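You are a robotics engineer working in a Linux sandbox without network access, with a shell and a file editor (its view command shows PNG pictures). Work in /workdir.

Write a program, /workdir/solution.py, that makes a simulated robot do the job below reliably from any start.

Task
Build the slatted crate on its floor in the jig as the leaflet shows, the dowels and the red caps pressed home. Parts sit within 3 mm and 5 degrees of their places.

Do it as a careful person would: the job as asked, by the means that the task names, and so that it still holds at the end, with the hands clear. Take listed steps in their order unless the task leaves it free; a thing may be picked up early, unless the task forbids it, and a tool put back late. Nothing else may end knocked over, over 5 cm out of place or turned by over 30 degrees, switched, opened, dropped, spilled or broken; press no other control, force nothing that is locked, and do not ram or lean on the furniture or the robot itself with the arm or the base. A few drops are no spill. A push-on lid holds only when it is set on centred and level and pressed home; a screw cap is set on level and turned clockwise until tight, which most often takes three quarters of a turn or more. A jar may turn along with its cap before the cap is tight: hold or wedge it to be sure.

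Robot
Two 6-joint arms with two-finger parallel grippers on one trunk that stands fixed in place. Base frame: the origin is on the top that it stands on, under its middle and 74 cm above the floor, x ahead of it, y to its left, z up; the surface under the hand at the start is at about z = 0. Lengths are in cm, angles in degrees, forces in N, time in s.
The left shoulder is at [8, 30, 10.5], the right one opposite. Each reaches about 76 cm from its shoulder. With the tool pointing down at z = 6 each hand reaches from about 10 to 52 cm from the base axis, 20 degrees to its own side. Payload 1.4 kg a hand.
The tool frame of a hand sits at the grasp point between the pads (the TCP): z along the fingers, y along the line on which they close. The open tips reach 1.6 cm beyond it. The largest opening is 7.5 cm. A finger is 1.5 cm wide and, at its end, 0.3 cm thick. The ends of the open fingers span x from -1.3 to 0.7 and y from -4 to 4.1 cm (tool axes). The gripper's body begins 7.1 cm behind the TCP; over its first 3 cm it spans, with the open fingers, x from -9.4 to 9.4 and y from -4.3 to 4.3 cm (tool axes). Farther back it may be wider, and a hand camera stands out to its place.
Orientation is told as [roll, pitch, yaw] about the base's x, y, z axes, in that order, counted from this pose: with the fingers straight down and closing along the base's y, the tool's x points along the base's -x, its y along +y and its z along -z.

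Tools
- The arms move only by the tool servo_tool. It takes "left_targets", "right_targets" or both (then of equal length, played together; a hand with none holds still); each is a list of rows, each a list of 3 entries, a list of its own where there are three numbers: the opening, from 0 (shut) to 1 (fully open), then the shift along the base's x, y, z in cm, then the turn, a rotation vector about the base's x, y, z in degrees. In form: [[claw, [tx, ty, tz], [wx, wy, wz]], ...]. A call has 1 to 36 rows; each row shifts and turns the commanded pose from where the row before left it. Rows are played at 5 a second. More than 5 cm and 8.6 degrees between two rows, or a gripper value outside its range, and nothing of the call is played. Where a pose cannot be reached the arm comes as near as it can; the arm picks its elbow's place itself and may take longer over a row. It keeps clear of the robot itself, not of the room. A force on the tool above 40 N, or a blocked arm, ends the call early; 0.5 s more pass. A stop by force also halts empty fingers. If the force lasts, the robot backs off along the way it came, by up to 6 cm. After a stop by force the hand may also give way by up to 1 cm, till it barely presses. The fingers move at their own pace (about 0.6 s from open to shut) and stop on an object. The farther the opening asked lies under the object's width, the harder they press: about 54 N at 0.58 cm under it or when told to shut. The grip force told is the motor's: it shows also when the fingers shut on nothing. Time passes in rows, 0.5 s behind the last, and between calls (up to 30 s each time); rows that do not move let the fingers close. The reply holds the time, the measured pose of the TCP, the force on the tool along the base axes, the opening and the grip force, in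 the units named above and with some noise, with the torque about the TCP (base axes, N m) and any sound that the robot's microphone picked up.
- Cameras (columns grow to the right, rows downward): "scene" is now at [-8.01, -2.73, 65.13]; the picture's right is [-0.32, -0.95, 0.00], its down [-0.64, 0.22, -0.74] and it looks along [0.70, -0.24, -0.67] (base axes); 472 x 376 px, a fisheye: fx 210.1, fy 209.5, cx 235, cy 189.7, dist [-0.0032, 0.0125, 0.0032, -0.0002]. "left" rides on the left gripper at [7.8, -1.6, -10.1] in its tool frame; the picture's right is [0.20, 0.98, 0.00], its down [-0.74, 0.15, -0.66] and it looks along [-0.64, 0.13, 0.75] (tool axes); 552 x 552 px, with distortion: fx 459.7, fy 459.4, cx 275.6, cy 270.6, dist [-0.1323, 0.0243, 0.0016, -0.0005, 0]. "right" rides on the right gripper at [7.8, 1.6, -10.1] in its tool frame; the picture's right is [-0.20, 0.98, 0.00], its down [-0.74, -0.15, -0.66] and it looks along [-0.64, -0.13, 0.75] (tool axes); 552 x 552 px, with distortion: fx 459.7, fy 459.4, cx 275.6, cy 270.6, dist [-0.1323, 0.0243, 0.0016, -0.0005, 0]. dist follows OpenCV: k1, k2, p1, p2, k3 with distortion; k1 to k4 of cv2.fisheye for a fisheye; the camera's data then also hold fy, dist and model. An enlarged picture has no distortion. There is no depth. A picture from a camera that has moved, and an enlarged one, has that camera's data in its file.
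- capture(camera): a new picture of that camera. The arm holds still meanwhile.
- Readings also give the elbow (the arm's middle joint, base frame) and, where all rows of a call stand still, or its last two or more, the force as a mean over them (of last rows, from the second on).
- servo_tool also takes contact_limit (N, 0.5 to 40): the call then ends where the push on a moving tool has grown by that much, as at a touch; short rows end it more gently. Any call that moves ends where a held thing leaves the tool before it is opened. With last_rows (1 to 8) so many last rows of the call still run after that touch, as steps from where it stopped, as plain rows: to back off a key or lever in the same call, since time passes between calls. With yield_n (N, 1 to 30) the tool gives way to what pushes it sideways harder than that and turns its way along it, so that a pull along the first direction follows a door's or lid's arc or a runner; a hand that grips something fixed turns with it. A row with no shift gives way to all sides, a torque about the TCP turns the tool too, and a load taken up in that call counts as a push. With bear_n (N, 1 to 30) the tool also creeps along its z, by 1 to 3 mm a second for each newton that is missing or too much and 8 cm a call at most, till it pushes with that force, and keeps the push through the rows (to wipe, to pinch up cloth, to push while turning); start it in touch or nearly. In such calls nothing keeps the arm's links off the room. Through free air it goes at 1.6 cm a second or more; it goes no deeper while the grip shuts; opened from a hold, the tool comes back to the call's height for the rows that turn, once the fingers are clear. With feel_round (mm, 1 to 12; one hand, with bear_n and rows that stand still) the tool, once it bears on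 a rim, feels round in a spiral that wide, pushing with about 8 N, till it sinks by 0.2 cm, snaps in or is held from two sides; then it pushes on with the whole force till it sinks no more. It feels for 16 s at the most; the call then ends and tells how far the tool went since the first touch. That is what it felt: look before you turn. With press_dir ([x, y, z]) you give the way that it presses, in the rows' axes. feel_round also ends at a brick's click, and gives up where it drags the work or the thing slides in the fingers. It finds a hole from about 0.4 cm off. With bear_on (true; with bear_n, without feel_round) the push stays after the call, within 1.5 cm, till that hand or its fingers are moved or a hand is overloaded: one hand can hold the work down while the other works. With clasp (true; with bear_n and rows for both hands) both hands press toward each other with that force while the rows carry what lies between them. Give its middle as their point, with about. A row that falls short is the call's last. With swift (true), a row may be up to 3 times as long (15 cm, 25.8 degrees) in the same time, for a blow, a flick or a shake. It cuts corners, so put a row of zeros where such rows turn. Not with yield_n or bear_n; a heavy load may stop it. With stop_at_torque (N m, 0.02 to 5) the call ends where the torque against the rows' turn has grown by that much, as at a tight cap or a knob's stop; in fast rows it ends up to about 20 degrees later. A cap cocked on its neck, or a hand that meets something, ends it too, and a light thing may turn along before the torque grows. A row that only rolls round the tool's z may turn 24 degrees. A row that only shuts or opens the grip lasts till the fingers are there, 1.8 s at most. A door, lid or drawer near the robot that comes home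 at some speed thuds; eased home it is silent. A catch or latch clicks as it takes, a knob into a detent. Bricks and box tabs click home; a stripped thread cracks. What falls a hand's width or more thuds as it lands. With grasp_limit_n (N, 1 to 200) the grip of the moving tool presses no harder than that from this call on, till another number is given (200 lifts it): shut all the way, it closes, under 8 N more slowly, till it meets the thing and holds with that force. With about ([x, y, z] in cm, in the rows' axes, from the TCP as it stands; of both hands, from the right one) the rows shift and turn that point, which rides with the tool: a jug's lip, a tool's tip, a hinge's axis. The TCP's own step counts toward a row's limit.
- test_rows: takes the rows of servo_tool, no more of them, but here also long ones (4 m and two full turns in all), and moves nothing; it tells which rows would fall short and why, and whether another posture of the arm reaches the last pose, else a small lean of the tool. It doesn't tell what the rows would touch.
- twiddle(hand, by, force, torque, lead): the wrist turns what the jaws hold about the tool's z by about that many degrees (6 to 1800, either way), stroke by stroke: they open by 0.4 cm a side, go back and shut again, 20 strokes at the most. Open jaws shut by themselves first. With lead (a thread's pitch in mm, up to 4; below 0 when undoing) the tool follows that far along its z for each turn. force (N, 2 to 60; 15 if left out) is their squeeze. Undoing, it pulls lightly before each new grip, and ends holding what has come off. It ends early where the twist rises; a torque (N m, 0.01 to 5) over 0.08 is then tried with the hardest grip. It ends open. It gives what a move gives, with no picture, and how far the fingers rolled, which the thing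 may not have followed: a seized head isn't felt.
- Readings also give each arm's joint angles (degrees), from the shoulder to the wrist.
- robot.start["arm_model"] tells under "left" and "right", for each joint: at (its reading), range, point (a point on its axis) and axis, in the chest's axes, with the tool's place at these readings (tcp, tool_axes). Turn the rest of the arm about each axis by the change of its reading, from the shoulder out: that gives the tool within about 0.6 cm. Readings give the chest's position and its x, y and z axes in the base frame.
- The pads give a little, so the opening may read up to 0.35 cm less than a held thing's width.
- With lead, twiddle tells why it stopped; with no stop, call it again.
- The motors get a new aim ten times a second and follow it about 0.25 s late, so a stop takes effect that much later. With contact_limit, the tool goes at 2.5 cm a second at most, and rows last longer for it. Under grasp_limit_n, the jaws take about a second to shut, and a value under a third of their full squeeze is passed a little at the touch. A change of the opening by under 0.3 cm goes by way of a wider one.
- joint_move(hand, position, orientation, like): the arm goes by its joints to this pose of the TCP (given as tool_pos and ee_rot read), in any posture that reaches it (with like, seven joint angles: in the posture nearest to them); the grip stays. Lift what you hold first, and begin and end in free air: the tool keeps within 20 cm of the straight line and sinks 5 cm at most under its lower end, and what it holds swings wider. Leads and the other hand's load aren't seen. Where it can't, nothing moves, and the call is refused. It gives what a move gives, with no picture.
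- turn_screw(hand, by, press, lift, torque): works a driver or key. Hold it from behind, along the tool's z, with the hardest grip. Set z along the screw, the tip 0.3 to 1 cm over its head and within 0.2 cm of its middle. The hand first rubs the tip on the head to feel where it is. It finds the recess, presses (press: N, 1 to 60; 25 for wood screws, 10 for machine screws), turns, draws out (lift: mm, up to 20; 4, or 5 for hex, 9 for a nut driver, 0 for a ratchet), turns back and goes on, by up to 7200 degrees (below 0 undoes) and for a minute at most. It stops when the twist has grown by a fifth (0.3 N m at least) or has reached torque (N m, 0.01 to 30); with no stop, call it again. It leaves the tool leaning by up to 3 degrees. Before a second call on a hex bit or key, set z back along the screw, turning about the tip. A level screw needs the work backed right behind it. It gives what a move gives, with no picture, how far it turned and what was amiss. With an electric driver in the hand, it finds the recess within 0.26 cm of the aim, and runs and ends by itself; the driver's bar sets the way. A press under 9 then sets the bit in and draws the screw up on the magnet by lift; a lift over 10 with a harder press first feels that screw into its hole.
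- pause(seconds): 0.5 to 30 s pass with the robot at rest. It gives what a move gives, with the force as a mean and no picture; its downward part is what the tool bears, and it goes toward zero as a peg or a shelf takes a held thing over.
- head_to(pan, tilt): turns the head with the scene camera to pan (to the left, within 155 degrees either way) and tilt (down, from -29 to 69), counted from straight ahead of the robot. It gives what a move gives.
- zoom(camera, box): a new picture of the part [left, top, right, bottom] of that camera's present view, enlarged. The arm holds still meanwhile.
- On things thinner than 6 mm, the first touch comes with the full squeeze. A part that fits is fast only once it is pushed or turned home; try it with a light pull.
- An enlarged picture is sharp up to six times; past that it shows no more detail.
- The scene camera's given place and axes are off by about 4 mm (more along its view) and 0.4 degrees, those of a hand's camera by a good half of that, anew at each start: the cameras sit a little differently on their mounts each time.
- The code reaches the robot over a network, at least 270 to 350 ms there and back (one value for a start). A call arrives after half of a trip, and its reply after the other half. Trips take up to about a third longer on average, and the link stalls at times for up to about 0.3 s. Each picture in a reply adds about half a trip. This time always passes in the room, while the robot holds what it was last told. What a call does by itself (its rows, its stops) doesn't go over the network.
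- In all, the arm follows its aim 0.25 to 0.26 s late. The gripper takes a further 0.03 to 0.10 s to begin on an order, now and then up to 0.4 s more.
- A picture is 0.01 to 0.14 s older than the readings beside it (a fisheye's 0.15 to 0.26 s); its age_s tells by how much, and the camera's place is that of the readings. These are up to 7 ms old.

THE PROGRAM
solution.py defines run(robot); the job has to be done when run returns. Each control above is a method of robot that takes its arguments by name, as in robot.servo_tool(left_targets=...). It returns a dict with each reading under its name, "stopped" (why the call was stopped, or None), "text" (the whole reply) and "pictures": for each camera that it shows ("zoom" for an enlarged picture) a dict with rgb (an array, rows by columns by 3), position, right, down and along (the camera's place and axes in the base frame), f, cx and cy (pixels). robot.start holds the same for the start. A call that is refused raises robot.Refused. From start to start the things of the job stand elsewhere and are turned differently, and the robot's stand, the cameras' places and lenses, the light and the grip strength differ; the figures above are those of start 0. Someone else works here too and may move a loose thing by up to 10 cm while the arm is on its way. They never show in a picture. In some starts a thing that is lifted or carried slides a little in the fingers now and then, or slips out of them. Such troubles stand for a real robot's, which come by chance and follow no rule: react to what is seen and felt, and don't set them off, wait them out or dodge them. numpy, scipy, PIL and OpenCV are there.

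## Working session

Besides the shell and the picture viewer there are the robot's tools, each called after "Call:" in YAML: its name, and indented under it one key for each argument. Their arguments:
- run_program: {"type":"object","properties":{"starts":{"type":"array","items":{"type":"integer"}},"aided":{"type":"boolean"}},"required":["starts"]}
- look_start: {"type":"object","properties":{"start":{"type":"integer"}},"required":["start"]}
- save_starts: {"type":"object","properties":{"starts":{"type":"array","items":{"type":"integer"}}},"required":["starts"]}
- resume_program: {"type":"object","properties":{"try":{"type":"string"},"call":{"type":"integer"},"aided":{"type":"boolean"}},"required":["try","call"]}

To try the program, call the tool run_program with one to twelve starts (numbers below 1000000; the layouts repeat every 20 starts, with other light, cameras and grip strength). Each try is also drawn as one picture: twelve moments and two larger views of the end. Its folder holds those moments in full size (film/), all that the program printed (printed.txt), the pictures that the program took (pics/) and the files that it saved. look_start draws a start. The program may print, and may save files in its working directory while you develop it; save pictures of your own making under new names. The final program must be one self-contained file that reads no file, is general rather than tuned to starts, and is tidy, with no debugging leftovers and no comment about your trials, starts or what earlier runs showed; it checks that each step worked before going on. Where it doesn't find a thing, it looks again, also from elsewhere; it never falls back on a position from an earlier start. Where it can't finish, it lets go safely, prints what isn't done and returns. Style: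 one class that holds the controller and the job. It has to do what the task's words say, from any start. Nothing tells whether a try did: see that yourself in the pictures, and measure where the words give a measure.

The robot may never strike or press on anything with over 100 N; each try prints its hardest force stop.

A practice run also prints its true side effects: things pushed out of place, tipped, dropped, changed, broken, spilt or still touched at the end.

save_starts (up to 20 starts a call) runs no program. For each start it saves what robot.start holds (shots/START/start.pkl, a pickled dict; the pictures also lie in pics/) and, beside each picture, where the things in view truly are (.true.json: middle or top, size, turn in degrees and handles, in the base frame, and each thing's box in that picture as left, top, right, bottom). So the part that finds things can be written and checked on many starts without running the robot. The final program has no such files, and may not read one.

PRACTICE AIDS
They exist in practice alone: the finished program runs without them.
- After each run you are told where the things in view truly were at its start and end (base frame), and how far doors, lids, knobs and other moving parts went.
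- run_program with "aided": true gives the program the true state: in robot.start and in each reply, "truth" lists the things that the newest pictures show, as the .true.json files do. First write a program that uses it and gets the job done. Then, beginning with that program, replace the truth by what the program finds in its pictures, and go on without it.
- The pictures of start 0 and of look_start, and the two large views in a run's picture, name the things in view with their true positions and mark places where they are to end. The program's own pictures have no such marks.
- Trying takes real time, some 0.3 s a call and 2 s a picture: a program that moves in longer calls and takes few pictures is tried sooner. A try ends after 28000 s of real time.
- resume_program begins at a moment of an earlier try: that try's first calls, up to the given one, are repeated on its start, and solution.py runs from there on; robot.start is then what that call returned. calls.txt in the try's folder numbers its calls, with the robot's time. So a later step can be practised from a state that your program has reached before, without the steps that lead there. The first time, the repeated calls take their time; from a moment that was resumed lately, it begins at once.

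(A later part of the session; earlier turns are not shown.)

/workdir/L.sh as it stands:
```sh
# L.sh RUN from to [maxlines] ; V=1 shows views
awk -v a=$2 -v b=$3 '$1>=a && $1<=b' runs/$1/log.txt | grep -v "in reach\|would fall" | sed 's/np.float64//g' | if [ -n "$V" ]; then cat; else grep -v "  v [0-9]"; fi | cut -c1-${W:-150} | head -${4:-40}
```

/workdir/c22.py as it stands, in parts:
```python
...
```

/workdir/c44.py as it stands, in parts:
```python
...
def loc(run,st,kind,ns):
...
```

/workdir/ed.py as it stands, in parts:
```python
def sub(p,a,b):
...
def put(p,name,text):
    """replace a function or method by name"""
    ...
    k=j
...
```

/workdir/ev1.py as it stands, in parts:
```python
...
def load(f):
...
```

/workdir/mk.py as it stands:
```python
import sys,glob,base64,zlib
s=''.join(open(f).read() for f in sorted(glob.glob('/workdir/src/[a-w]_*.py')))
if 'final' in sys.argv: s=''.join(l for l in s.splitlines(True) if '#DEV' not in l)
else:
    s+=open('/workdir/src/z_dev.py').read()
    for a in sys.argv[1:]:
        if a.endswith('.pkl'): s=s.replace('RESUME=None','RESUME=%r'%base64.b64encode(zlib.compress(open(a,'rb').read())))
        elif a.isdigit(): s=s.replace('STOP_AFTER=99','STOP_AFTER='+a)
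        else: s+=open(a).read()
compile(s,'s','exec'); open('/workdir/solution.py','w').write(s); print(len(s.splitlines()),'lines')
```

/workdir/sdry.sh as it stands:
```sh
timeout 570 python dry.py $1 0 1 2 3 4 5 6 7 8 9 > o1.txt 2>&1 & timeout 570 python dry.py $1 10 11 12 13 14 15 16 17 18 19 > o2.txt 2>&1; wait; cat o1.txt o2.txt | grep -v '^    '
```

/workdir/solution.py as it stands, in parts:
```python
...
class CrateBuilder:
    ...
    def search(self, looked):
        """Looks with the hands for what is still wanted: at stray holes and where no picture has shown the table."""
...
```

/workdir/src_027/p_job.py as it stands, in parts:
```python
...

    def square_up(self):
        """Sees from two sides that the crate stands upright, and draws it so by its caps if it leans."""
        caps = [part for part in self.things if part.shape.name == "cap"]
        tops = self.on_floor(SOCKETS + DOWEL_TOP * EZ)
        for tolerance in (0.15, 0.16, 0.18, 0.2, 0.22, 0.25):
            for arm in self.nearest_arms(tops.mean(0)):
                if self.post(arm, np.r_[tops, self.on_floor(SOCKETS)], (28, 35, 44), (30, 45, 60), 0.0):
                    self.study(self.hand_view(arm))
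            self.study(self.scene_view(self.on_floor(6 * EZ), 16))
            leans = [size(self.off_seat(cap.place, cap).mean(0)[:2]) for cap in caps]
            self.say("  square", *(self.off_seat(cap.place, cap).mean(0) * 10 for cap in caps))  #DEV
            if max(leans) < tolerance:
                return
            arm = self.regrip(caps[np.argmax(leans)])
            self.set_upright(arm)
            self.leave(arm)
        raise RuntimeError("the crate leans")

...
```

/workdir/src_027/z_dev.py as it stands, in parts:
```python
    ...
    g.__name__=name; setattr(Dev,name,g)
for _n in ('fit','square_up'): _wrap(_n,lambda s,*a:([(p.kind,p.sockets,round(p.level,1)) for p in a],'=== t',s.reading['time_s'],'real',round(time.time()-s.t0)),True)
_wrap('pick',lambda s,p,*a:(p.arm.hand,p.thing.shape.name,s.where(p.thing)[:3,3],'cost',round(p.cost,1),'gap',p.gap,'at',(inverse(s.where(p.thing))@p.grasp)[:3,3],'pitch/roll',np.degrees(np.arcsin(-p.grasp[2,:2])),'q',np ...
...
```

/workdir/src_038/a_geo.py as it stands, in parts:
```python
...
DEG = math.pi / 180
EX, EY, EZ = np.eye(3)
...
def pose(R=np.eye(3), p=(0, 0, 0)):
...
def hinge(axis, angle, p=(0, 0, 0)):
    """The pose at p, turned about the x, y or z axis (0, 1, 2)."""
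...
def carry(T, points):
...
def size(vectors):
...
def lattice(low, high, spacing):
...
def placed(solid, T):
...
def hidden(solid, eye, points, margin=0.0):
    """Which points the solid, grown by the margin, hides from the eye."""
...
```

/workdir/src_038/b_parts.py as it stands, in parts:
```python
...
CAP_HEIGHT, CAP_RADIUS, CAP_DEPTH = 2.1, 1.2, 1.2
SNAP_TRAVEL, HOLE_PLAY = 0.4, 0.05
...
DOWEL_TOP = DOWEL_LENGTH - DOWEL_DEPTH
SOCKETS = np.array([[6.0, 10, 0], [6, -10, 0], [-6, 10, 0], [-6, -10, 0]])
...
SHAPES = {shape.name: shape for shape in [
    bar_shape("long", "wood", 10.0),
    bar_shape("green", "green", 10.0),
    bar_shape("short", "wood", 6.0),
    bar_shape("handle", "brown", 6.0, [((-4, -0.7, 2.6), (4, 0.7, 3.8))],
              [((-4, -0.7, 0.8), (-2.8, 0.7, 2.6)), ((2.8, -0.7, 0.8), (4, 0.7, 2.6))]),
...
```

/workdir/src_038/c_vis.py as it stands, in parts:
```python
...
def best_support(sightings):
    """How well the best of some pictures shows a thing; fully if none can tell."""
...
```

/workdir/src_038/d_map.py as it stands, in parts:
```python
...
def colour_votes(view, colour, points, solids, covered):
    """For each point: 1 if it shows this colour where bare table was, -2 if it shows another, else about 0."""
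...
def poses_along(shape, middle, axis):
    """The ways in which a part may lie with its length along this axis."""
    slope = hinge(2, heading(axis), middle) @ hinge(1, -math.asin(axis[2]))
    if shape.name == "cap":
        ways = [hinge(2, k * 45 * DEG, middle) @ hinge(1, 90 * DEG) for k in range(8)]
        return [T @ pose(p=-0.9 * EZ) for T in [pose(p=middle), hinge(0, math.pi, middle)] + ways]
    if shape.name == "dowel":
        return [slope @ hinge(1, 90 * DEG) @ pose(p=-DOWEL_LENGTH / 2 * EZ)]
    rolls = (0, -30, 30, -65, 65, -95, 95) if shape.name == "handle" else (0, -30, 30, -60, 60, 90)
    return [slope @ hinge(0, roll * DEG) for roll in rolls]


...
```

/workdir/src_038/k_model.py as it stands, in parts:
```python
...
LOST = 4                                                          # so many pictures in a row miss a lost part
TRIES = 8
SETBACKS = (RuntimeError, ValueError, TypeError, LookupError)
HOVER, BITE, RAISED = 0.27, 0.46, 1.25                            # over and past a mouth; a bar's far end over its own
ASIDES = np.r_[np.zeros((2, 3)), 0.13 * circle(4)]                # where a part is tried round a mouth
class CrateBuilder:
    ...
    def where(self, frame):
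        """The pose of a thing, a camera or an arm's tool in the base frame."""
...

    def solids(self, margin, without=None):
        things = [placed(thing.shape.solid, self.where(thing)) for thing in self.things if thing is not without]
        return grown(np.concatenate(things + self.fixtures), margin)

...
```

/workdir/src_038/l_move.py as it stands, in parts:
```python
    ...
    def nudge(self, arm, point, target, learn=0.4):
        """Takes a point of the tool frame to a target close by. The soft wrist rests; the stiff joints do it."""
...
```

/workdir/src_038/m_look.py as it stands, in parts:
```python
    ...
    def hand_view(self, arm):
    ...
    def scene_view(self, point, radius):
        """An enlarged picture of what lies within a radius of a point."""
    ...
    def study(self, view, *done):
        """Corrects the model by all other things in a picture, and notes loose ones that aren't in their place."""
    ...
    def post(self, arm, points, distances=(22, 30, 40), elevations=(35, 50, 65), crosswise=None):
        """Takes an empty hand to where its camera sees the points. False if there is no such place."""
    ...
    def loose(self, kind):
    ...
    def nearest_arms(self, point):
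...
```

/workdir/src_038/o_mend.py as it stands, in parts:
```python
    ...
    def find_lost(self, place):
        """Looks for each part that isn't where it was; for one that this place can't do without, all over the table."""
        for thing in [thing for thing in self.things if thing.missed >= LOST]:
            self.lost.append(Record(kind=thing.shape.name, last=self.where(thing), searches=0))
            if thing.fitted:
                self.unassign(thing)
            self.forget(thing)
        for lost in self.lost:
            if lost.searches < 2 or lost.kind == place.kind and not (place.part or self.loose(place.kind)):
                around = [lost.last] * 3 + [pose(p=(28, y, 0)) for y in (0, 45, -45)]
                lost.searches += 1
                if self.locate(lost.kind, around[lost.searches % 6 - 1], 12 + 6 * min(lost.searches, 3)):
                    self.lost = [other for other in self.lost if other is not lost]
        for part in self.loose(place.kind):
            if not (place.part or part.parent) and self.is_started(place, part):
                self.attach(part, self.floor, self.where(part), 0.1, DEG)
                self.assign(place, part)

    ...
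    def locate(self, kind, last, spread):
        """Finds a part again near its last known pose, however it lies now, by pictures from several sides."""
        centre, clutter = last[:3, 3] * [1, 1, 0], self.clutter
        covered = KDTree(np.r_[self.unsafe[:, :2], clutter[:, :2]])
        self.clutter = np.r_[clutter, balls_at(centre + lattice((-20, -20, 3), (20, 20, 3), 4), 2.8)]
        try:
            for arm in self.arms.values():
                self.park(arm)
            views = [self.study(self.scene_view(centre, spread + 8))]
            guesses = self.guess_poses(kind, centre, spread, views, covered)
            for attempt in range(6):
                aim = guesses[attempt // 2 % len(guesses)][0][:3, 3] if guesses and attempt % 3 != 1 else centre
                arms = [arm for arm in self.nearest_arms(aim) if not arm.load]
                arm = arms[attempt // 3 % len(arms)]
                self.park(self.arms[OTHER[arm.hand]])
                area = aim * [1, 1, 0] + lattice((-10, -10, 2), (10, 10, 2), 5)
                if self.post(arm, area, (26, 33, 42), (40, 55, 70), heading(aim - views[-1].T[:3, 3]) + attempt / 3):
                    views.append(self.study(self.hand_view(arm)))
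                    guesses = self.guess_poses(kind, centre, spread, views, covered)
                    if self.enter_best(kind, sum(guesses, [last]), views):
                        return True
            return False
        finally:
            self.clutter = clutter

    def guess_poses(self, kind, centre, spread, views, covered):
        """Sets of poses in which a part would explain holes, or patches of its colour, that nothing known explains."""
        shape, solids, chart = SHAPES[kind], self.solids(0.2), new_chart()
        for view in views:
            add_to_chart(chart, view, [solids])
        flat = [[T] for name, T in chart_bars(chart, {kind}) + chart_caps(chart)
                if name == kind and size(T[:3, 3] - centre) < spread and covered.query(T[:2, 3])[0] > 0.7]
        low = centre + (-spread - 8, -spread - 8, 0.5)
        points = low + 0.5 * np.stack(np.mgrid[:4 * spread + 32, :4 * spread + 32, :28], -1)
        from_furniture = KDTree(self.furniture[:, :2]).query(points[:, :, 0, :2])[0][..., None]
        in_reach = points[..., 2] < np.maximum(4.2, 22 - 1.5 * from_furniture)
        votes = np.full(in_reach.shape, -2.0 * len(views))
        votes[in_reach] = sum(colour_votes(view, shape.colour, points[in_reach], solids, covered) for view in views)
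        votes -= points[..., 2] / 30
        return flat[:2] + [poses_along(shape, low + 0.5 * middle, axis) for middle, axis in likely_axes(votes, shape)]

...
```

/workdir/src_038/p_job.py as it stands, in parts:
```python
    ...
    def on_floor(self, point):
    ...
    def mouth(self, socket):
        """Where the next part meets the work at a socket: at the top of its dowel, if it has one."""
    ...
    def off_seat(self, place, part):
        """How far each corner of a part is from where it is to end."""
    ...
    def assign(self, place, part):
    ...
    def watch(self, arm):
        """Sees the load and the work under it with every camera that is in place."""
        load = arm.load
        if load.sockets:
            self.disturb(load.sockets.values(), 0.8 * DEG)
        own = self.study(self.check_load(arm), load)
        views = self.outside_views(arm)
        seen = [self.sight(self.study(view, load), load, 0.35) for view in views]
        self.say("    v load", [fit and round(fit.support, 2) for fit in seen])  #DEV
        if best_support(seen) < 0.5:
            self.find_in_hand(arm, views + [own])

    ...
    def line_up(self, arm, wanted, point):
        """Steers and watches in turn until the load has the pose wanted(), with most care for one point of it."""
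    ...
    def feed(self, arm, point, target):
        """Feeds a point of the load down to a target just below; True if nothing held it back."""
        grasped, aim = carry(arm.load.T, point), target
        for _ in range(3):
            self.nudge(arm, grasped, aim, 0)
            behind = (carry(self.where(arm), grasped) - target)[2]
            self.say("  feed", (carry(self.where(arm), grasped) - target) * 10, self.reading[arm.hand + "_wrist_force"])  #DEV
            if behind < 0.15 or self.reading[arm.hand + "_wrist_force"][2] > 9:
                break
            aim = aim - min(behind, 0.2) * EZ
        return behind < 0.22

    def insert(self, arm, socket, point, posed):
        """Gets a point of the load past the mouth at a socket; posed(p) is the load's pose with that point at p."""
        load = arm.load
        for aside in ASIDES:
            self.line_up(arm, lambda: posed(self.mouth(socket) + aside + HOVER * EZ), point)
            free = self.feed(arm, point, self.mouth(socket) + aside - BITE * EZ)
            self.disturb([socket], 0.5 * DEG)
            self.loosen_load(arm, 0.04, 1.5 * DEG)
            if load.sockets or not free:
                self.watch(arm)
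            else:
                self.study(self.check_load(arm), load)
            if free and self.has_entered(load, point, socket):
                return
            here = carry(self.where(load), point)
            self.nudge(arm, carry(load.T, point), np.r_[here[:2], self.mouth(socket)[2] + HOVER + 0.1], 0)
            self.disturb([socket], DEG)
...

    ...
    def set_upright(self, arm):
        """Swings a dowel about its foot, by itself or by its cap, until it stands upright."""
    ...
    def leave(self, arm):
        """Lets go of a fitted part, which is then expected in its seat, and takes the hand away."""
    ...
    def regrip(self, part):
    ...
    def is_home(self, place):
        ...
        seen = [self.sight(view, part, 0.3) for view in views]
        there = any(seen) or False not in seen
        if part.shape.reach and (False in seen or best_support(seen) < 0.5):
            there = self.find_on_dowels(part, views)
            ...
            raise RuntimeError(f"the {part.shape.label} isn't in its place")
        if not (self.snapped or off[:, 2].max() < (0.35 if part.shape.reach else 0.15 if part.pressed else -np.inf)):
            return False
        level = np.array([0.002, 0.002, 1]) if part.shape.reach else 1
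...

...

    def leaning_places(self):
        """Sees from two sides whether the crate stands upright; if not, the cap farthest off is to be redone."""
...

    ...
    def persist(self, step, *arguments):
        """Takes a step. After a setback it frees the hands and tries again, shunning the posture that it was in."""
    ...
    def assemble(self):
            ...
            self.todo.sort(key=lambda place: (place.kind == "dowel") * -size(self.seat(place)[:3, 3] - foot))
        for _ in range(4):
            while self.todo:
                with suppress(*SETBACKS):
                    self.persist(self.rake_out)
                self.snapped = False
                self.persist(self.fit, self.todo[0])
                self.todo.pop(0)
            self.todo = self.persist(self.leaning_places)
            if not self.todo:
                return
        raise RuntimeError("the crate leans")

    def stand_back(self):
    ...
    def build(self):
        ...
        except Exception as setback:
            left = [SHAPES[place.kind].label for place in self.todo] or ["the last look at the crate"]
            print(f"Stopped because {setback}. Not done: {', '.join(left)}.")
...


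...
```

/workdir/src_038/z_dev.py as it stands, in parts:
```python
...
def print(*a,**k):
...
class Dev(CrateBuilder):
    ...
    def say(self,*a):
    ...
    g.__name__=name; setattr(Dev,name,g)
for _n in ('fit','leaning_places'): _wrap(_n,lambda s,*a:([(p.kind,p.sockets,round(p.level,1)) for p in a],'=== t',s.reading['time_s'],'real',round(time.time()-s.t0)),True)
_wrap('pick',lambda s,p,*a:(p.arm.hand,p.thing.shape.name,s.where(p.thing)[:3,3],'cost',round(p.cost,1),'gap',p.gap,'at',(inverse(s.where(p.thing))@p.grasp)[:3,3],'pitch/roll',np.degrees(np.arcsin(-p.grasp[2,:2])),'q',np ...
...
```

```bash
cd /workdir; python - <<'E'
from ed import *
sub('p_','        return behind < 0.22','        return behind < 0.16')
sub('p_','''        load = arm.load
        for aside in ASIDES:''','''        load = arm.load
        depths = [BITE, CAP_DEPTH - SNAP_TRAVEL - 0.05] if load.shape.name == "cap" else [BITE]
        for aside in ASIDES:''')
sub('p_','free = self.feed(arm, point, self.mouth(socket) + aside - BITE * EZ)','free = all(self.feed(arm, point, self.mouth(socket) + aside - depth * EZ) for depth in depths)')
sub('p_','''        there = any(seen) or False not in seen
''','''        there = best_support(seen) > (0.6 if place.kind == "cap" else 0)
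''')
sub('p_','''        if not (self.snapped or off[:, 2].max() < (0.35 if part.shape.reach else 0.15 if part.pressed else -np.inf)):
''','''        leeway = 0.35 if part.shape.reach else 0.12 if part.pressed and any(seen) else -np.inf
        if not (self.snapped or off[:, 2].max() < leeway):
''')
put('p_','leaning_places','''
    def square_up(self):
        """Sees from two sides that the crate stands upright; if not, sets it right by the cap that is farthest off."""
        tops = self.on_floor(SOCKETS + DOWEL_TOP * EZ)
        for arm in self.nearest_arms(tops.mean(0)):
            if self.post(arm, np.r_[tops, self.on_floor(SOCKETS)], (28, 35, 44), (30, 45, 60), 0.0):
                self.study(self.hand_view(arm))
        self.study(self.scene_view(self.on_floor(6 * EZ), 16))
        caps = [part for part in self.things if part.shape.name == "cap" and part.fitted]
        leans = [size(self.off_seat(cap.place, cap).mean(0)[:2]) for cap in caps]
        self.say("  square", *(self.off_seat(cap.place, cap).mean(0) * 10 for cap in caps))  #DEV
        if max(leans) > LEAN:
            arm = self.regrip(caps[np.argmax(leans)])
            self.set_upright(arm)
            self.leave(arm)
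            raise RuntimeError("the crate leant")
''')
sub('p_','''        for _ in range(4):
            while self.todo:
                with suppress(*SETBACKS):
                    self.persist(self.rake_out)
                self.snapped = False
                self.persist(self.fit, self.todo[0])
                self.todo.pop(0)
            self.todo = self.persist(self.leaning_places)
            if not self.todo:
                return
        raise RuntimeError("the crate leans")
''','''        while self.todo:
            with suppress(*SETBACKS):
                self.persist(self.rake_out)
            self.snapped = False
            self.persist(self.fit, self.todo[0])
            self.todo.pop(0)
        self.persist(self.square_up)
''')
sub('p_','["the last look at the crate"]','["squaring the crate up"]')
sub('k_','TRIES = 8\n','LEAN = 0.26                                                       # a cap farther off than this is set right\nTRIES = 8\n')
sub('d_','''        ways = [hinge(2, k * 45 * DEG, middle) @ hinge(1, 90 * DEG) for k in range(8)]
''','''        tilts = (90, 45) if middle[2] > 3 else (90,)
        ways = [hinge(2, k * 45 * DEG, middle) @ hinge(1, tilt * DEG) for tilt in tilts for k in range(8)]
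''')
sub('z_',"'leaning_places'","'square_up'")
E
grep -n leaning_places dry.py rp.py; grep " fit \[('cap" runs/036_start800/log.txt | cut -c1-80; grep "pick .* cap" runs/036_start800/log.txt | cut -c1-120
cat > e13.py <<'E'
_ins=Dev.insert; _left=[(-0.33,-0.12,0),(0.1,0.4,0)]
def ins(self,arm,socket,point,posed):
    if _left and socket not in _done:
        _done.append(socket); off=np.array(_left.pop(0))*[np.sign(SOCKETS[socket][0]),-np.sign(SOCKETS[socket][1]),1]
        self.line_up(arm, lambda: posed(self.mouth(socket)+off+HOVER*EZ), point)
        self.nudge(arm,carry(arm.load.T,point),self.mouth(socket)+off-0.12*EZ,0); self.say('X cocked')
        self.assign(self.todo[0],arm.load); self.leave(arm); raise RuntimeError('X')
    return _ins(self,arm,socket,point,posed)
_done=[]; Dev.insert=ins
_sq=Dev.square_up
def sq(self):
    global LEAN
    LEAN=0.26 if 'sq' in _done else 0.0; _done.append('sq'); _sq(self)
Dev.square_up=sq
E
```

```text
852 fit [('cap', [0], 9.6)] === t 1481.8 real 1992
899 fit [('cap', [1], 9.6)] === t 1560.5 real 2122
940 fit [('cap', [2], 9.6)] === t 1618.5 real 2239
981 fit [('cap', [3], 9.6)] === t 1686.4 real 2353
986 fit [('cap', [3], 9.6)] === t 1695.6 real 2362
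855 pick right cap [ 31.7 -41.7   0. ] cost 3.1 gap 4.4 at [-0.4  0.2  2.2] pitch/roll [25.  0.] q [-24.  -7. 136.  27. 
902 pick right cap [20.4  5.5  0. ] cost 0.1 gap 4.4 at [-0.1 -0.2  2.1] pitch/roll [10.  0.] q [68. 27. 93. 50. 91.  6.
942 pick right cap [ 20.2 -14.8   0. ] cost 1.7 gap 4.4 at [ 0.  -0.3  2.2] pitch/roll [15. -0.] q [ 47. -14. 139.  44. 
981 pick right cap [48.2 -9.4  0.1] cost 0.5 gap 4.4 at [-0.2 -0.   2.1] pitch/roll [10. -0.] q [26. 48. 60. 63. 92. 12.
997 pick right cap [48.3 -9.4 -0.1] cost 0.7 gap 3.5999999999999996 at [-0.  -0.2  2.1] pitch/roll [10.   0.2] q [ 28.  
```

```bash
cd /workdir; python mk.py runs/036_start800/state852.pkl e13.py
```

```text
2917 lines
```

Call:
resume_program:
  try: "036_start800"
  call: 852
  aided: true

```text
start 800: the program ran to its end; ended at 2270 s after 383 calls; force stops 0; side effects: none; picture: runs/039_start800/film.png
truly, at the start (base frame, cm): long drilled slat middle [22.9, 21.3, 0.8], turned 86.0 degrees; long drilled slat middle [38.3, 20.7, 0.8], turned -87.0 degrees; short drilled slat middle [19.4, -37.6, 0.8], turned 43.0 degrees; short drilled slat middle [61.7, -39.6, 0.8], turned -56.0 degrees; green slat middle [27.8, 20.0, 0.8], turned -90.0 degrees; green slat middle [44.9, 18.5, 0.8], turned -95.0 degrees; short drilled slat middle [14.7, -4.3, 0.8], turned 88.0 degrees; short drilled slat middle [57.6, -18.2, 0.8], turned -35.0 degrees; long drilled slat middle [49.8, 20.0, 0.8], turned -90.0 degrees; long drilled slat middle [33.3, 20.0, 0.8], turned -90.0 degrees; crate handle middle [38.6, -36.7, 2.3], turned -85.0 degrees; crate handle middle [49.9, -35.3, 2.3], turned -87.0 degrees; corner dowel middle [23.8, -51.0, 6.8], turned -90.0 degrees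; corner dowel middle [28.8, -51.0, 6.8], turned -90.0 degrees; dowel cap middle [20.2, -14.9, 1.1], turned -169.0 degrees; dowel cap middle [31.6, -41.8, 1.1], turned -142.0 degrees
truly, at the end (base frame, cm): long drilled slat middle [41.3, -10.0, 3.6], turned 90.0 degrees; long drilled slat middle [29.3, -9.9, 10.0], turned -90.0 degrees; short drilled slat middle [35.2, -20.0, 5.2], turned 0.0 degrees; short drilled slat middle [35.2, -20.0, 8.4], turned -1.0 degrees; green slat middle [41.3, -10.0, 6.8], turned -90.0 degrees; green slat middle [29.3, -9.9, 6.8], turned -90.0 degrees; short drilled slat middle [35.4, 0.0, 5.2], turned -1.0 degrees; short drilled slat middle [35.3, 0.0, 8.4], turned -1.0 degrees; long drilled slat middle [41.2, -10.1, 10.0], turned -90.0 degrees; long drilled slat middle [29.3, -10.0, 3.6], turned -90.0 degrees; crate handle middle [35.2, -20.0, 13.1], turned -1.0 degrees; crate handle middle [35.4, 0.0, 13.1], turned -1.0 degrees; dowel cap middle [29.3, 0.0, 13.5], turned -148.0 degrees; dowel cap middle [41.2, -20.0, 13.5], turned 105.0 degrees; dowel cap middle [41.3, 0.0, 13.5], turned -88.0 degrees; dowel cap middle [29.2, -20.0, 13.5], turned 43.0 degrees
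The crate is built.
done calls 383 pics 154 real 1481 cpu 46 left 0
```

```bash
cd /workdir; W=150 sh L.sh 039_start800 0 400 500 | grep -v "settled\|line_up\|v load" | head -90
```

```text
0 fit [('cap', [0], 9.6)] === t 1481.8 real 0
3 pick right cap [ 31.7 -41.7   0. ] cost 3.1 gap 4.4 at [-0.4  0.2  2.2] pitch/roll [25.  0.] q [-24.  -7. 136.  27.  92.   4.]
43 X cocked
46 SETBACK X @ fit deliver ins
46 fit [('cap', [0], 9.6)] === t 1564.8 real 93
50   home [(0.41), (0.35), False] [-0.2  1.6  8.5] [-0.1  1.8  8.8]
50 SETBACK the cap isn't in its place @ fit is_home
50 fit [('cap', [0], 9.6)] === t 1564.8 real 98
51 locate cap [41.2  0.2 13.3]
64   located cap 6.973671433028178 [40.6  0.2 13. ] [ 0.3  1.  -0.1] [-0.   0.1  1. ] -0.41778189326042714
65   located cap 6.825494337997965 [40.7  0.3 12.9] [ 0.3  1.  -0.1] [-0.   0.1  1. ] -0.4355025966509629
69 pick left cap [20.4  5.5  0. ] cost 2.7 gap 4.4 at [-0.2  0.4  2.2] pitch/roll [25. -0.] q [ 57.  -4. 135.  25.  89.   0.]
84 insert left
86    ! ['heard: snap']
129   likeliest [(None, 3), ((12, 0), -4), ((18, 0), -5), ((0, 0), -6), ((6, 0), -8)]
138   likeliest [(None, 3), ((12, 0), -2), ((18, 0), -4), ((6, 0), -4), ((0, 0), -5)]
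139 fit [('cap', [0], 9.6)] === t 1787.5 real 860
140 locate cap [41.2  0.2 13.3]
147   located cap 22.29567686653236 [41.4  0.  12.6] [1. 0. 0.] [-0.  0.  1.] -0.4952377876986702
149   home [(0.82), (0.79)] [0.3 0.2 1.6] [0.5 0.3 1.9]
149 set_down left
153   likeliest [(None, 4), ((12, 0), 1), ((6, 0), 1), ((0, 0), -2), ((18, 0), -3)]
158 fit [('cap', [1], 9.6)] === t 1842.2 real 936
161 pick right cap [ 20.2 -14.8   0. ] cost 0.3 gap 4.4 at [-0.  -0.2  2.1] pitch/roll [10. -0.] q [ 49. -10. 137.  45.  85. -27.]
191 X cocked
194 SETBACK X @ fit deliver ins
194 fit [('cap', [1], 9.6)] === t 1900.0 real 1000
198   home [False, (0.41), False] [0.7 0.6 5.4] [0.7 0.6 5.4]
198 SETBACK the cap isn't in its place @ fit is_home
198 fit [('cap', [1], 9.6)] === t 1900.0 real 1005
199 locate cap [ 41.3 -20.   12.9]
207   located cap 22.089287930916104 [ 41.4 -19.9  13.2] [-0.   0.7 -0.7] [0.  0.7 0.7] -0.3170233217619156
207 pick right cap [ 41.4 -19.9  13.2] cost 2.1 gap 4.4 at [ 0.2 -0.4  2.2] pitch/roll [-1.5 38.1] q [ 35.  29.  71.  81. 128.  -1.]
222 insert right
228   feed [ 0.2 -0.3 -0.8] [-4.3, -0.8, -2.5]
229   feed [ 0.2 -0.2  0.1] [-2.6, -1.4, -0.7]
230   entered 1 [ 0.4 -0.3 -7.8]
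233   upright [ 0.3 -0.2]
239   home [(0.83), (0.7), (0.78)] [ 0.4 -0.1  2.9] [ 0.4 -0.   3. ]
239 pick right cap [ 41.3 -20.   12.7] cost 0.1 gap 4.4 at [-0.2  0.1  2.1] pitch/roll [10.1 -0.1] q [ 16.  21.  73.  76.  88. -13.]
247    ! ['heard: snap']
247   press 12 True -0.16 [-0.1 -0.3 -2.1] [2.5, 1.0, 11.2]
251   upright [0.2 0.3]
257   home [(0.41), (0.69), None] [ 0.5  0.3 -0.5] [ 0.6  0.3 -0.4]
257 fit [('cap', [2], 9.6)] === t 2008.8 real 1156
257 pick right cap [48.2 -9.4  0.1] cost 1.8 gap 3.5999999999999996 at [-0.  -0.3  2.2] pitch/roll [15.  0.] q [ 26.  45.  65.  64.  77. -62.]
273 insert right
288   feed [ 0.7 -0.3  0.2] [-0.2, -1.8, 0.9]
289   feed [ 0.2 -0.3 -0.4] [1.6, 0.5, 3.5]
290   entered 2 [ 0.8 -0.8 -8.1]
291   press 12 False -0.1 [ 0.6 -0.5 -2. ] [-1.5, -1.9, 5.0]
292    ! ['heard: snap']
292   press 17 True -0.1 [ 0.7 -1.1 -3.8] [-0.5, -0.2, 12.2]
296   upright [0.2 0.5]
302   home [None, (0.69), None] [ 0.1  1.1 -0.6] [ 0.2  1.3 -0.4]
302 fit [('cap', [3], 9.6)] === t 2085.4 real 1269
302 pick right cap [38.9 21.2  0. ] cost 3.2 gap 4.4 at [-0.6 -0.1  2.1] pitch/roll [35. -0.] q [57. 59. 44. 42. 88. -2.]
318 insert right
325   feed [ 0.4 -0.2  0.6] [0.4, -0.3, 0.8]
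326   feed [-0.1  0.1 -0.4] [-1.2, -1.2, -1.9]
327   entered 3 [ 0.1 -0.9 -8.3]
330   upright [0.7 0.5]
338   home [(0.75), (0.76)] [0.8 0.5 3.3] [0.8 0.5 3.4]
338 pick right cap [ 29.3 -19.9  12.7] cost 0.2 gap 4.4 at [-0.   0.2  2.1] pitch/roll [10.   0.2] q [ 23.  -4. 102.  73.  94.  23.]
345   press 12 False -0.11 [-0.3  0.3 -1. ] [1.9, -0.1, 11.1]
346    ! ['heard: snap']
346   press 17 True -0.11 [ 0.2 -0.9 -2.3] [-2.3, 0.4, 11.5]
349   upright [0.4 0.1]
354   home [(0.55), (0.44)] [0.3 0.2 0.3] [0.3 0.3 0.4]
354 square_up [] === t 2183.0 real 1397
360   square [ 0.4  0.5 -0.2] [0.4 0.2 0.2] [0.6 0.1 1.3] [ 0.5  0.  -0.5]
360 pick right cap [29.4  0.1 12.4] cost 0.3 gap 4.4 at [-0.   0.2  2.1] pitch/roll [9.9 0.2] q [51. 25. 68. 81. 98. 51.]
370   upright [0.8 0.5]
374 SETBACK the crate leant @ sq square_up
374 square_up [] === t 2233.1 real 1455
380   square [ 0.6  0.5 -0.2] [0.7 0.6 0.2] [ 0.6 -0.2  1.3] [ 0.4 -0.  -0.5]
```

```bash
cd /workdir; V=1 W=60 sh L.sh 039_start800 46 66 | grep " v " | cut -c1-16 | tr '\n' ' '; python - <<'E'
import pickle
L=pickle.load(open('runs/039_start800/log.pkl','rb'))
for n,c,kw,r,_ in L:
    if n in(48,49,50,64,65,83,88) and r.get('truth'): print(n,[(t['centre'],{k:v for k,v in t.items() if k not in('name','centre','box','boxes')}) for t in r['truth'] if 'cap' in t['name'] and t['centre'][2]>10])
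for n,c,kw,r,_ in L[84:139]:
    if c=='servo_tool': print(n,r['left_wrist_force'][2],end='; ')
E
W=150 sh L.sh 039_start800 84 139 40
```

```text
48     v 48 s f0 49     v 49 l f0 50     v 50 r h1 55     v 55 s f0 57     v 57 l f0 59     v 59 l h1 61     v 61 l f0 64     v 64 r f0 65     v 65 r f0 48 []
49 []
50 []
64 []
65 []
83 []
88 []
85 15.6; 86 11.0; 87 10.7; 88 11.7; 89 13.0; 90 11.8; 94 10.8; 95 7.4; 96 9.3; 97 10.4; 98 11.2; 99 13.3; 103 12.5; 104 7.6; 105 12.9; 106 12.0; 107 11.1; 108 6.4; 112 7.6; 113 6.9; 114 2.9; 115 9.6; 116 6.4; 117 8.3; 121 6.2; 122 10.6; 123 3.1; 124 3.0; 125 8.7; 126 7.3; 130 6.9; 131 11.1; 132 10.1; 133 10.0; 134 4.0; 135 8.6; 84     v load [(0.8), None]
84 insert left
86    ! ['heard: snap']
90   settled [10.9 -7.8  7.2]
93     v load [(0.68), None]
93   line_up [10.8 -6.1  8.5] [8.7 3.1 0. ]
99   settled [13.5 -8.9  7.7]
102     v load [(0.58), None]
102   line_up [13.8 -7.8  8.8] [12.4  4.5  0. ]
108   settled [ 15.8 -10.4   8.4]
111     v load [None, None]
111   line_up [16.6 -9.   8.5] [15.2  5.3  0. ]
117   settled [ 15.  -10.3   8.5]
120     v load [(0.51), None]
120   line_up [15.  -8.6  8.7] [14.9  5.5  0. ]
126   settled [13.4 -9.2  7.9]
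129     v load [(0.49), None]
129   likeliest [(None, 3), ((12, 0), -4), ((18, 0), -5), ((0, 0), -6), ((6, 0), -8)]
129   line_up [14.  -7.7  8.3] [13.9  4.2  0. ]
135   settled [13.2 -8.2  7.8]
138     v load [(0.49), None]
138   likeliest [(None, 3), ((12, 0), -2), ((18, 0), -4), ((6, 0), -4), ((0, 0), -5)]
138   line_up [13.5 -7.3  8.4] [13.   4.1  0. ]
138 SETBACK the cap won't line up @ fit deliver ins insert line_up
139 fit [('cap', [0], 9.6)] === t 1787.5 real 860
```

```bash
cd /workdir; python vv.py 039_start800 49 55 57 59 61 64 raw=1 cols=3 size=440
```

```text
(no output)
```

View /workdir/v/a.png

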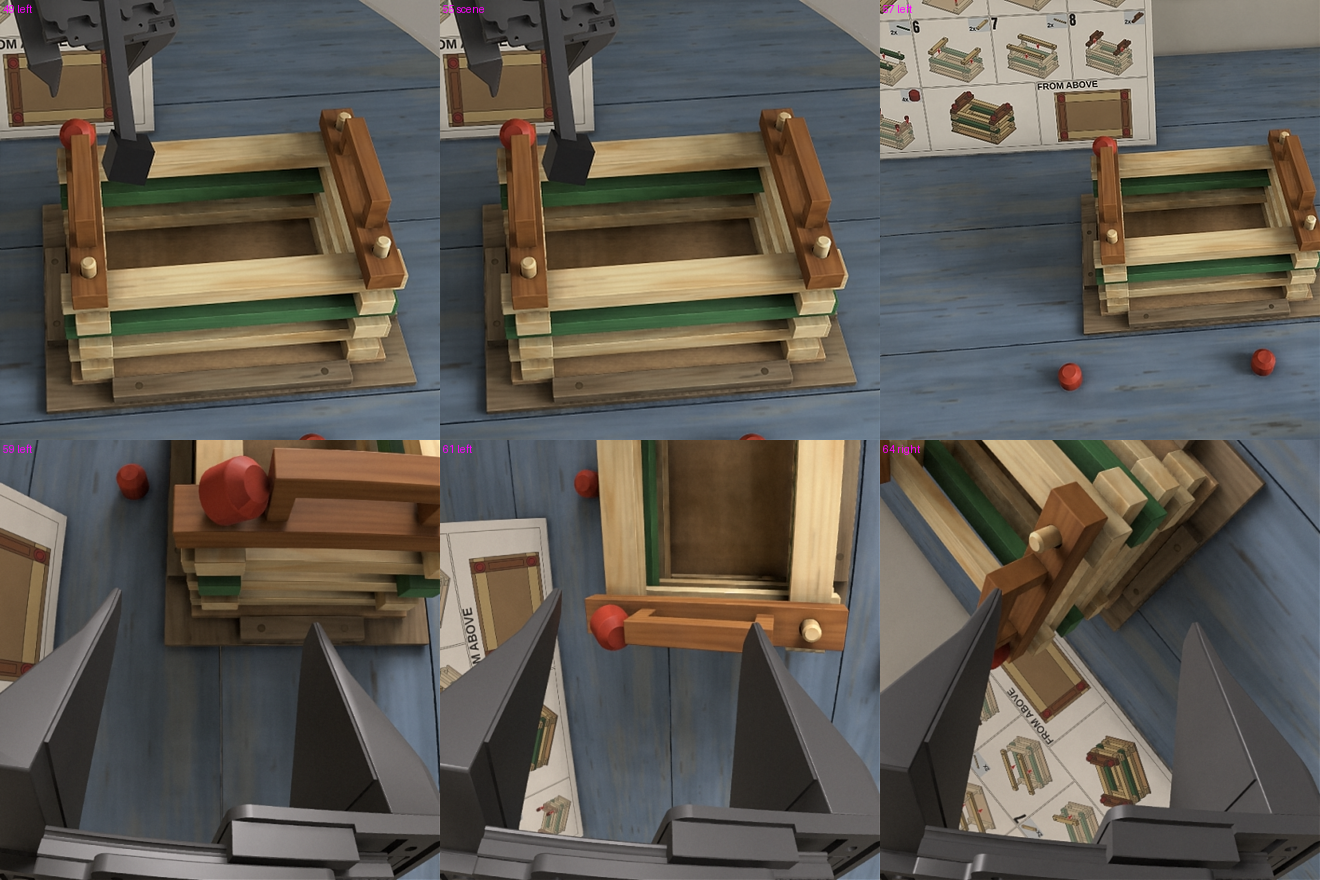

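```bash
cd /workdir; cat c44.py | cut -c1-260; grep -n -A4 "def picfiles" lib2.py | cut -c1-200; ls runs/039_start800/pics | head -6; cat rp.py | cut -c1-220
```

```text
from c22 import *
def at(d,run,n,L={}):
    if run not in L: r=rundir(run); L[run]=({e[0]:e for e in pickle.load(open(r+'/log.pkl','rb'))},{v[0]:v for v in pickle.load(open(r+'/views.pkl','rb'))},picfiles(r))
    log,V,fs=L[run]; d.n=n
    d.reading=next(log[m][3] for m in range(n,-1,-1) if 'left_tool_pos' in log[m][3])
    for a in d.arms.values(): d.read_arm(a)
    _,k,c,F=V[n]; d.truth=log[n][3].get('truth')
    return d.adopt(loadpic(fs[k]),d.head.camera if c=='scene' else d.arms[c].camera)
def loc(run,st,kind,ns):
    d=state(rundir(run)+f'/state{st}.pkl'); d.out=sys.stdout
    for a in d.arms.values():
        if a.load: d.attach(a.load,None,d.where(a.load),0,0); a.load.missed=LOST; a.load=None
    t=[t for t in d.things if t.missed>=LOST][0]; last=d.where(t); d.forget(t); centre=last[:3,3]*[1,1,0]; views=[]
    cov=KDTree(np.r_[d.unsafe[:,:2],d.clutter[:,:2]])
    for n in ns:
        views.append(CrateBuilder.study(d,at(d,run,n))); t0=time.time(); G=d.guess_poses(kind,centre,18,views,cov)
        d.say('guesses',[(g[0][:3,3],len(g)) for g in G],round(time.time()-t0,1))
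        if len(views)>1 and d.enter_best(kind,sum(G,[last]),views): d.say('OK',d.things[-1].T[:3,3],d.things[-1].T[2,:3]*57,[x['centre'] for x in d.truth if KIND.get(x['name'])==kind],round(time.time()-t0,1)); break
if __name__=='__main__':
    loc('018_start205',782,'long',[785,797,807]); loc('018_start218',492,'long',[498,501])
1004_left.json
1004_left.png
1005_right.json
1005_right.png
1006_zoom.json
1006_zoom.png
from lib2 import *
import io
exec(compile(open('/workdir/src/z_dev.py').read(),'/workdir/src/z_dev.py','exec'))
class End(BaseException): pass
class Replay:
    class Refused(Exception): pass
    def __init__(s,name):
        s.d=rundir(name); s.L=pickle.load(open(s.d+'/log.pkl','rb')); s.fs=picfiles(s.d); s.k=0; s.p=0; s.stop=1e9
        s.start=dict(s.L[0][3]); s.start['pictures']={c:loadpic(f) for c in ('scene','left','right') for f in glob.glob(s.d+f'/pics/000_{c}.png')}
    def __getattr__(s,control):
        def f(**kw):
            if s.k+1>=len(s.L) or s.k>=s.stop or s.L[s.k+1][1]!=control: raise End(s.k,control)
            s.k+=1; r=dict(s.L[s.k][3]); P={}
            for c,p in r['pictures'].items(): P[c]={**p,'rgb':np.array(Image.open(s.fs[s.p]).convert('RGB'))}; s.p+=1
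            r['pictures']=P; return r
        return f
def truth(s):
    th={}
    for f in glob.glob(f'/workdir/shots/{s}/pics/*true.json'):
        for t in json.load(open(f))['things']: th[(t['name'],tuple(t['centre']))]=t
    return list(th.values())
def replay(name,stop=1e9,keep=True,out=None):
    r=Replay(name); r.stop=stop; d=Dev(r,out or io.StringIO()); d.checkpoint=lambda:None; V=[]; ad=d.adopt
    def adopt(*a):
        v=ad(*a)
        if keep: V.append(v)
        return v
    d.adopt=adopt
    try: d.build()
    except (End,RuntimeError) as e: print('end',repr(e))
    return d,V
def render(chart):
    t=np.nan_to_num(chart.tint,nan=-9); im=np.full(t.shape[:2]+(3,),255,np.uint8)
    for c,col in (('table',(70,90,160)),('paper',(200,200,200)),('brown',(120,60,10)),('wood',(230,200,120)),('green',(0,160,0)),('red',(255,0,0))): im[has_colour(t,c)]=col
    im[t[...,0]==-9]=0
    for h in chart_holes(chart): cv2.circle(im,tuple(int(x) for x in ((h[:2]-CHART_LOW)/CELL)[::-1]),4,(255,0,255),2)
    return im[::-1,::-1]
```

```bash
cd /workdir; python - <<'E'
from ed import *
sub('d_','tilts = (90, 45) if middle[2] > 3 else (90,)','tilts = (90, 55, 38, 20) if middle[2] > 3 else (90,)')
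sub('o_','''                area = aim * [1, 1, 0] + lattice((-10, -10, 2), (10, 10, 2), 5)
''','''                area = aim + np.r_[lattice((-10, -10, 1), (10, 10, 1), 5), lattice((-2, -2, 1), (2, 2, 1), 2)]
''')
sub('o_','''        for lost in self.lost:
            if lost.searches < 2 or lost.kind == place.kind and not (place.part or self.loose(place.kind)):
                around = [lost.last] * 3 + [pose(p=(28, y, 0)) for y in (0, 45, -45)]
                lost.searches += 1
                if self.locate(lost.kind, around[lost.searches % 6 - 1], 12 + 6 * min(lost.searches, 3)):
                    self.lost = [other for other in self.lost if other is not lost]
''','''        for lost in self.lost:
            if lost.searches < 2 or lost.kind == place.kind and not (place.part or self.loose(place.kind)):
                around = [lost.last] * 3 + [pose(p=(28, y, 0)) for y in (0, 45, -45)]
                lost.searches += 1
                if self.locate(lost.kind, around[lost.searches % 6 - 1], 12 + 6 * min(lost.searches, 3)):
                    self.lost = [other for other in self.lost if other is not lost]
                elif lost.searches == 1 and size((lost.last - self.floor.T)[:2, 3]) < 15:
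                    raise RuntimeError(f"a {SHAPES[lost.kind].label} may lie on the crate")
''')
E
sed -i 's/loadpic(fs\[k\])/loadpic(fs[k+len(fs)-1-max(v[1] for v in V.values()) if "000_" not in sorted(glob.glob(fs[0].rsplit("\/",1)[0]+"\/*"))[0] else k])/' c44.py vv.py; python - <<'E' 2>&1 | cut -c1-170 | head -40
from c44 import *
loc('039_start800',50,'cap',[55,57,59,61,64,65]); loc('039_start800',198,'cap',[n for n,*_ in pickle.load(open('runs/039_start800/views.pkl','rb')) if 199<n<=207])
E
```

```text
55 guesses [] 0.4
57 guesses [] 0.5
59 guesses [] 0.7
61 guesses [] 0.9
64 guesses [(array([41.4,  0.3,  8. ]), 34), (array([41.3,  0.2,  6.5]), 34), (array([41.4, -0.1,  7.8]), 34)] 1.4
64   located cap 7.005730856027951 [40.6  0.2 13. ] [ 0.3  1.  -0.1] [-0.   0.1  1. ] -0.41693320567680026
64 OK [40.6  0.2 13. ] [ 7.9 -0.2 56.5] [[48.2, -9.5, 1.1]] 1.9
203 guesses [(array([ 55.3, -24.3,   0.1]), 10), (array([ 52.3, -23. ,   3. ]), 34), (array([ 47.2, -21.4,   7.7]), 34)] 0.5
205 guesses [(array([ 47.7, -11.9,   0. ]), 1), (array([ 40.6, -21.4,   8.3]), 34), (array([ 41.4, -20.3,   8.1]), 34), (array([ 41.9, -18.9,   6.5]), 34)] 0.7
207 guesses [(array([ 47.7, -11.9,   0. ]), 1), (array([ 41.3, -19.5,  13. ]), 34), (array([ 41.8, -20.2,   8.2]), 34), (array([ 41.4, -19.9,  10.2]), 34)] 1.0
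207   located cap 22.412323849886672 [ 41.4 -19.8  13.2] [ 0.   0.8 -0.7] [-0.   0.7  0.8] -0.2987145317426716
207 OK [ 41.4 -19.8  13.2] [37.7  0.1 42.8] [[41.3, -19.3, 14.0]] 4.0
```

```bash
cd /workdir; grep -n -A18 "^def colour_votes" src/d_map.py; sed -n 270,275p src/d_map.py; python - <<'E'
from ed import *
sub('o_',':4 * spread + 32, :28]',':4 * spread + 32, :34]')
E
cat > c91.py <<'E'
from c44 import *
loc('039_start800',50,'cap',[55,57,59,61,64,65]); loc('039_start800',198,'cap',[203,205,207])
E
python c91.py 2>&1 | cut -c1-170 | head -40
```

```text
232:def colour_votes(view, colour, points, solids, covered):
233-    """For each point: 1 if it shows this colour where bare table was, -2 if it shows another, else about 0."""
234-    eye, uv = view.T[:3, 3], project(view, points)
235-    shown = in_frame(view, uv)
236-    shown[shown] = ~hidden(np.r_[view.screen, solids], eye, points[shown])
237-    mask = has_colour(tint_off_table(view, cv2.GaussianBlur(view.rgb, (0, 0), 1.0)), colour)
238-    coloured = shown.copy()
239-    coloured[shown] = mask[tuple(np.round(uv[shown]).astype(int).T[::-1])]
240-    rays = points[coloured] - eye
241-    behind = eye - rays * eye[2] / np.minimum(rays[:, 2:], -1)
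242-    bare = covered.query(behind[:, :2].clip((-4, -90), (66, 90)))[0] > 1.5
243-    votes = -2.0 * shown
244-    votes[coloured] = 0.15 + 0.85 * (bare & ~hidden(solids, eye, behind))
245-    return votes
246-
247-
248-def likely_axes(votes, shape):
249-    """The middles and directions, in a grid of half centimetres, of the rods that gather most votes."""
250-    chance, cells = np.random.default_rng(0), np.argwhere(votes > 0.45 * max(votes.max(), 1))
            best = gathered(near, turned).argmax()
            middle, axis = near[best], turned[best]
        found.append((middle, axis))
        scores[size(np.cross(middles - middle, axis)) < 5] = -99
    return found

55 guesses [] 0.4
57 guesses [] 0.6
59 guesses [(array([40.8,  0.3,  7.2]), 34), (array([41.7, -0.1,  7.1]), 34), (array([41.2,  0.1,  9.6]), 34)] 0.9
61 guesses [(array([41.2, -0.1,  7.4]), 34), (array([41.7, -0.1,  7.1]), 34), (array([41.2,  0.1,  9.6]), 34)] 1.3
64 guesses [(array([41.9, -0.1,  7.6]), 34), (array([41.6,  0.1,  8. ]), 34), (array([41.7, -0.5,  8.2]), 34)] 1.6
64   located cap 7.005730856027951 [40.6  0.2 13. ] [ 0.3  1.  -0.1] [-0.   0.1  1. ] -0.41693320567680026
64 OK [40.6  0.2 13. ] [ 7.9 -0.2 56.5] [[48.2, -9.5, 1.1]] 2.0
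203 guesses [(array([ 55.3, -24.3,   0.1]), 10), (array([ 55.3, -24.3,   0. ]), 10), (array([ 55.3, -24.2,   0. ]), 10)] 0.5
205 guesses [(array([ 47.7, -11.9,   0. ]), 1), (array([ 40.9, -18.9,  14. ]), 34), (array([ 40.8, -18.9,  14.1]), 34), (array([ 40.7, -18.9,  14.1]), 34)] 0.7
207 guesses [(array([ 47.7, -11.9,   0. ]), 1), (array([ 41.8, -18.1,   6.7]), 34), (array([ 41.7, -19.8,   8.4]), 34), (array([ 41.3, -19.2,  13.1]), 34)] 1.0
207   located cap 22.27167955883072 [ 41.4 -19.8  13.2] [ 0.   0.8 -0.6] [-0.   0.6  0.8] -0.2892217466886384
207 OK [ 41.4 -19.8  13.2] [36.6  0.1 43.7] [[41.3, -19.3, 14.0]] 3.6
```

```bash
cd /workdir; python - <<'E'
from ed import *
sub('d_','''def colour_votes(view, colour, points, solids, covered):
    """For each point: 1 if it shows this colour where bare table was, -2 if it shows another, else about 0."""''','''def colour_votes(view, colour, points, solids, similar, covered):
    """For each point: 1 if it shows this colour where nothing similar was, -2 if it shows another, else about 0."""''')
sub('d_','(bare & ~hidden(solids, eye, behind))','((bare | hidden(solids, eye, behind)) & ~hidden(similar, eye, behind))')
sub('k_','''    def solids(self, margin, without=None):
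        things = [placed(thing.shape.solid, self.where(thing)) for thing in self.things if thing is not without]
''','''    def solids(self, margin, *without):
        things = [placed(thing.shape.solid, self.where(thing)) for thing in self.things
                  if not any(thing is other for other in without)]
''')
sub('o_','''        votes[in_reach] = sum(colour_votes(view, shape.colour, points[in_reach], solids, covered) for view in views)
''','''        unlike = [thing for thing in self.things if ({thing.shape.colour} ^ {shape.colour}) & {"red", "green"}]
        known = solids, self.solids(0.2, *unlike), covered
        votes[in_reach] = sum(colour_votes(view, shape.colour, points[in_reach], *known) for view in views)
''')
E
python c91.py 2>&1 | cut -c1-170 | head -30; python c44.py 2>&1 | cut -c1-150 | grep -v located | head
```

```text
55 guesses [(array([40.3,  0.6, 13.6]), 34), (array([40.7,  0.6, 13.1]), 34), (array([40.8,  0.5, 13.1]), 34)] 0.5
57 guesses [(array([40.6,  0.6, 13.1]), 34), (array([40.6,  0. ,  6.1]), 34), (array([40.7,  0.7, 13.1]), 34)] 0.7
57   located cap 22.24246853762924 [41.2  0.2 13.3] [-0.7 -0.  -0.7] [-0.7  0.2  0.7] -0.2651891548087324
57    slow enter_best 6
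57 OK [41.1  0.2 13.3] [39.3 -0.3 41.3] [[48.2, -9.5, 1.1]] 7.0
203 guesses [(array([ 55.3, -24.2,   0.1]), 10), (array([ 40.3, -18.9,  14.1]), 34), (array([ 55.3, -24.3,   0.1]), 10)] 0.6
205 guesses [(array([ 47.7, -11.9,   0. ]), 1), (array([ 40.3, -19. ,  14.1]), 34), (array([ 40.8, -18.9,  13.7]), 34), (array([ 40.8, -18.9,  13.7]), 34)] 0.8
207 guesses [(array([ 47.7, -11.9,   0. ]), 1), (array([ 41.3, -19. ,  13.1]), 34), (array([ 41.2, -19.3,  13.1]), 34), (array([ 41.3, -19. ,  13.1]), 34)] 1.1
207   located cap 22.654899754868076 [ 41.4 -19.8  13.2] [ 0.   0.8 -0.7] [-0.   0.7  0.8] -0.29287157210887615
207    slow enter_best 7
207 OK [ 41.4 -19.8  13.2] [37.6  0.1 42.8] [[41.3, -19.3, 14.0]] 8.5
785 guesses [(array([41. , -1.4,  8.6]), 6), (array([48.3, -6. ,  0.5]), 6), (array([41. , -3.2,  8.7]), 6)] 0.6
797 guesses [(array([41.3, -2.3,  8. ]), 6), (array([48.2, -6.1,  0.5]), 6), (array([40.8, -3.6,  8.6]), 6)] 0.8
797 OK [47.7 -6.1  0.8] [-0.1 -0.4 57. ] [[41.2, -20.0, 3.6], [38.2, 15.6, 0.8], [47.7, -6.0, 0.8], [29.2, -20.0, 3.6]] 2.7
498 guesses [(array([49.5,  2.3,  4.7]), 6), (array([48. ,  2.1,  6.3]), 6), (array([49.7,  3.1,  3.7]), 6)] 0.7
501 guesses [(array([49.6,  3.8,  2.9]), 6), (array([49. ,  4.4,  2.9]), 6), (array([43.,  6.,  7.]), 6)] 1.1
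501 OK [49.2  4.2  2.6] [-7.6 -1.4 56.5] [[49.3, 4.1, 2.6], [40.9, 31.3, 0.8], [49.8, 30.0, 0.8], [32.4, 34.9, 0.8]] 3.0
```

```bash
cd /workdir; python - <<'E'
from ed import *
sub('d_','tilts = (90, 55, 38, 20) if','tilts = (90, 45) if')
E
sh sdry.sh 2>&1 | cut -c1-12 | tr '\n' ' '; python mk.py final; awk 'length>120' solution.py; rm -rf src_040; cp -r src src_040; cp solution.py final_040.py
```

```text
/st_0 ok t 1 /st_1 ok t 1 /st_2 ok t 1 /st_3 ok t 1 /st_4 ok t 1 /st_5 ok t 1 /st_6 ok t 1 /st_7 ok t 1 /st_8 ok t 1 /st_9 ok t 1 st_10 ok t 1 st_11 ok t 1 st_12 ok t 1 st_13 ok t 1 st_14 ok t 1 st_15 ok t 1 st_16 ok t 1 st_17 ok t 1 st_18 ok t 1 st_19 ok t 1 2796 lines
```

```bash
cd /workdir; cmp solution.py final_040.py && echo same; ls runs | tail -4
```

```text
same
038_start913
038_start917
038_start919
039_start800
```

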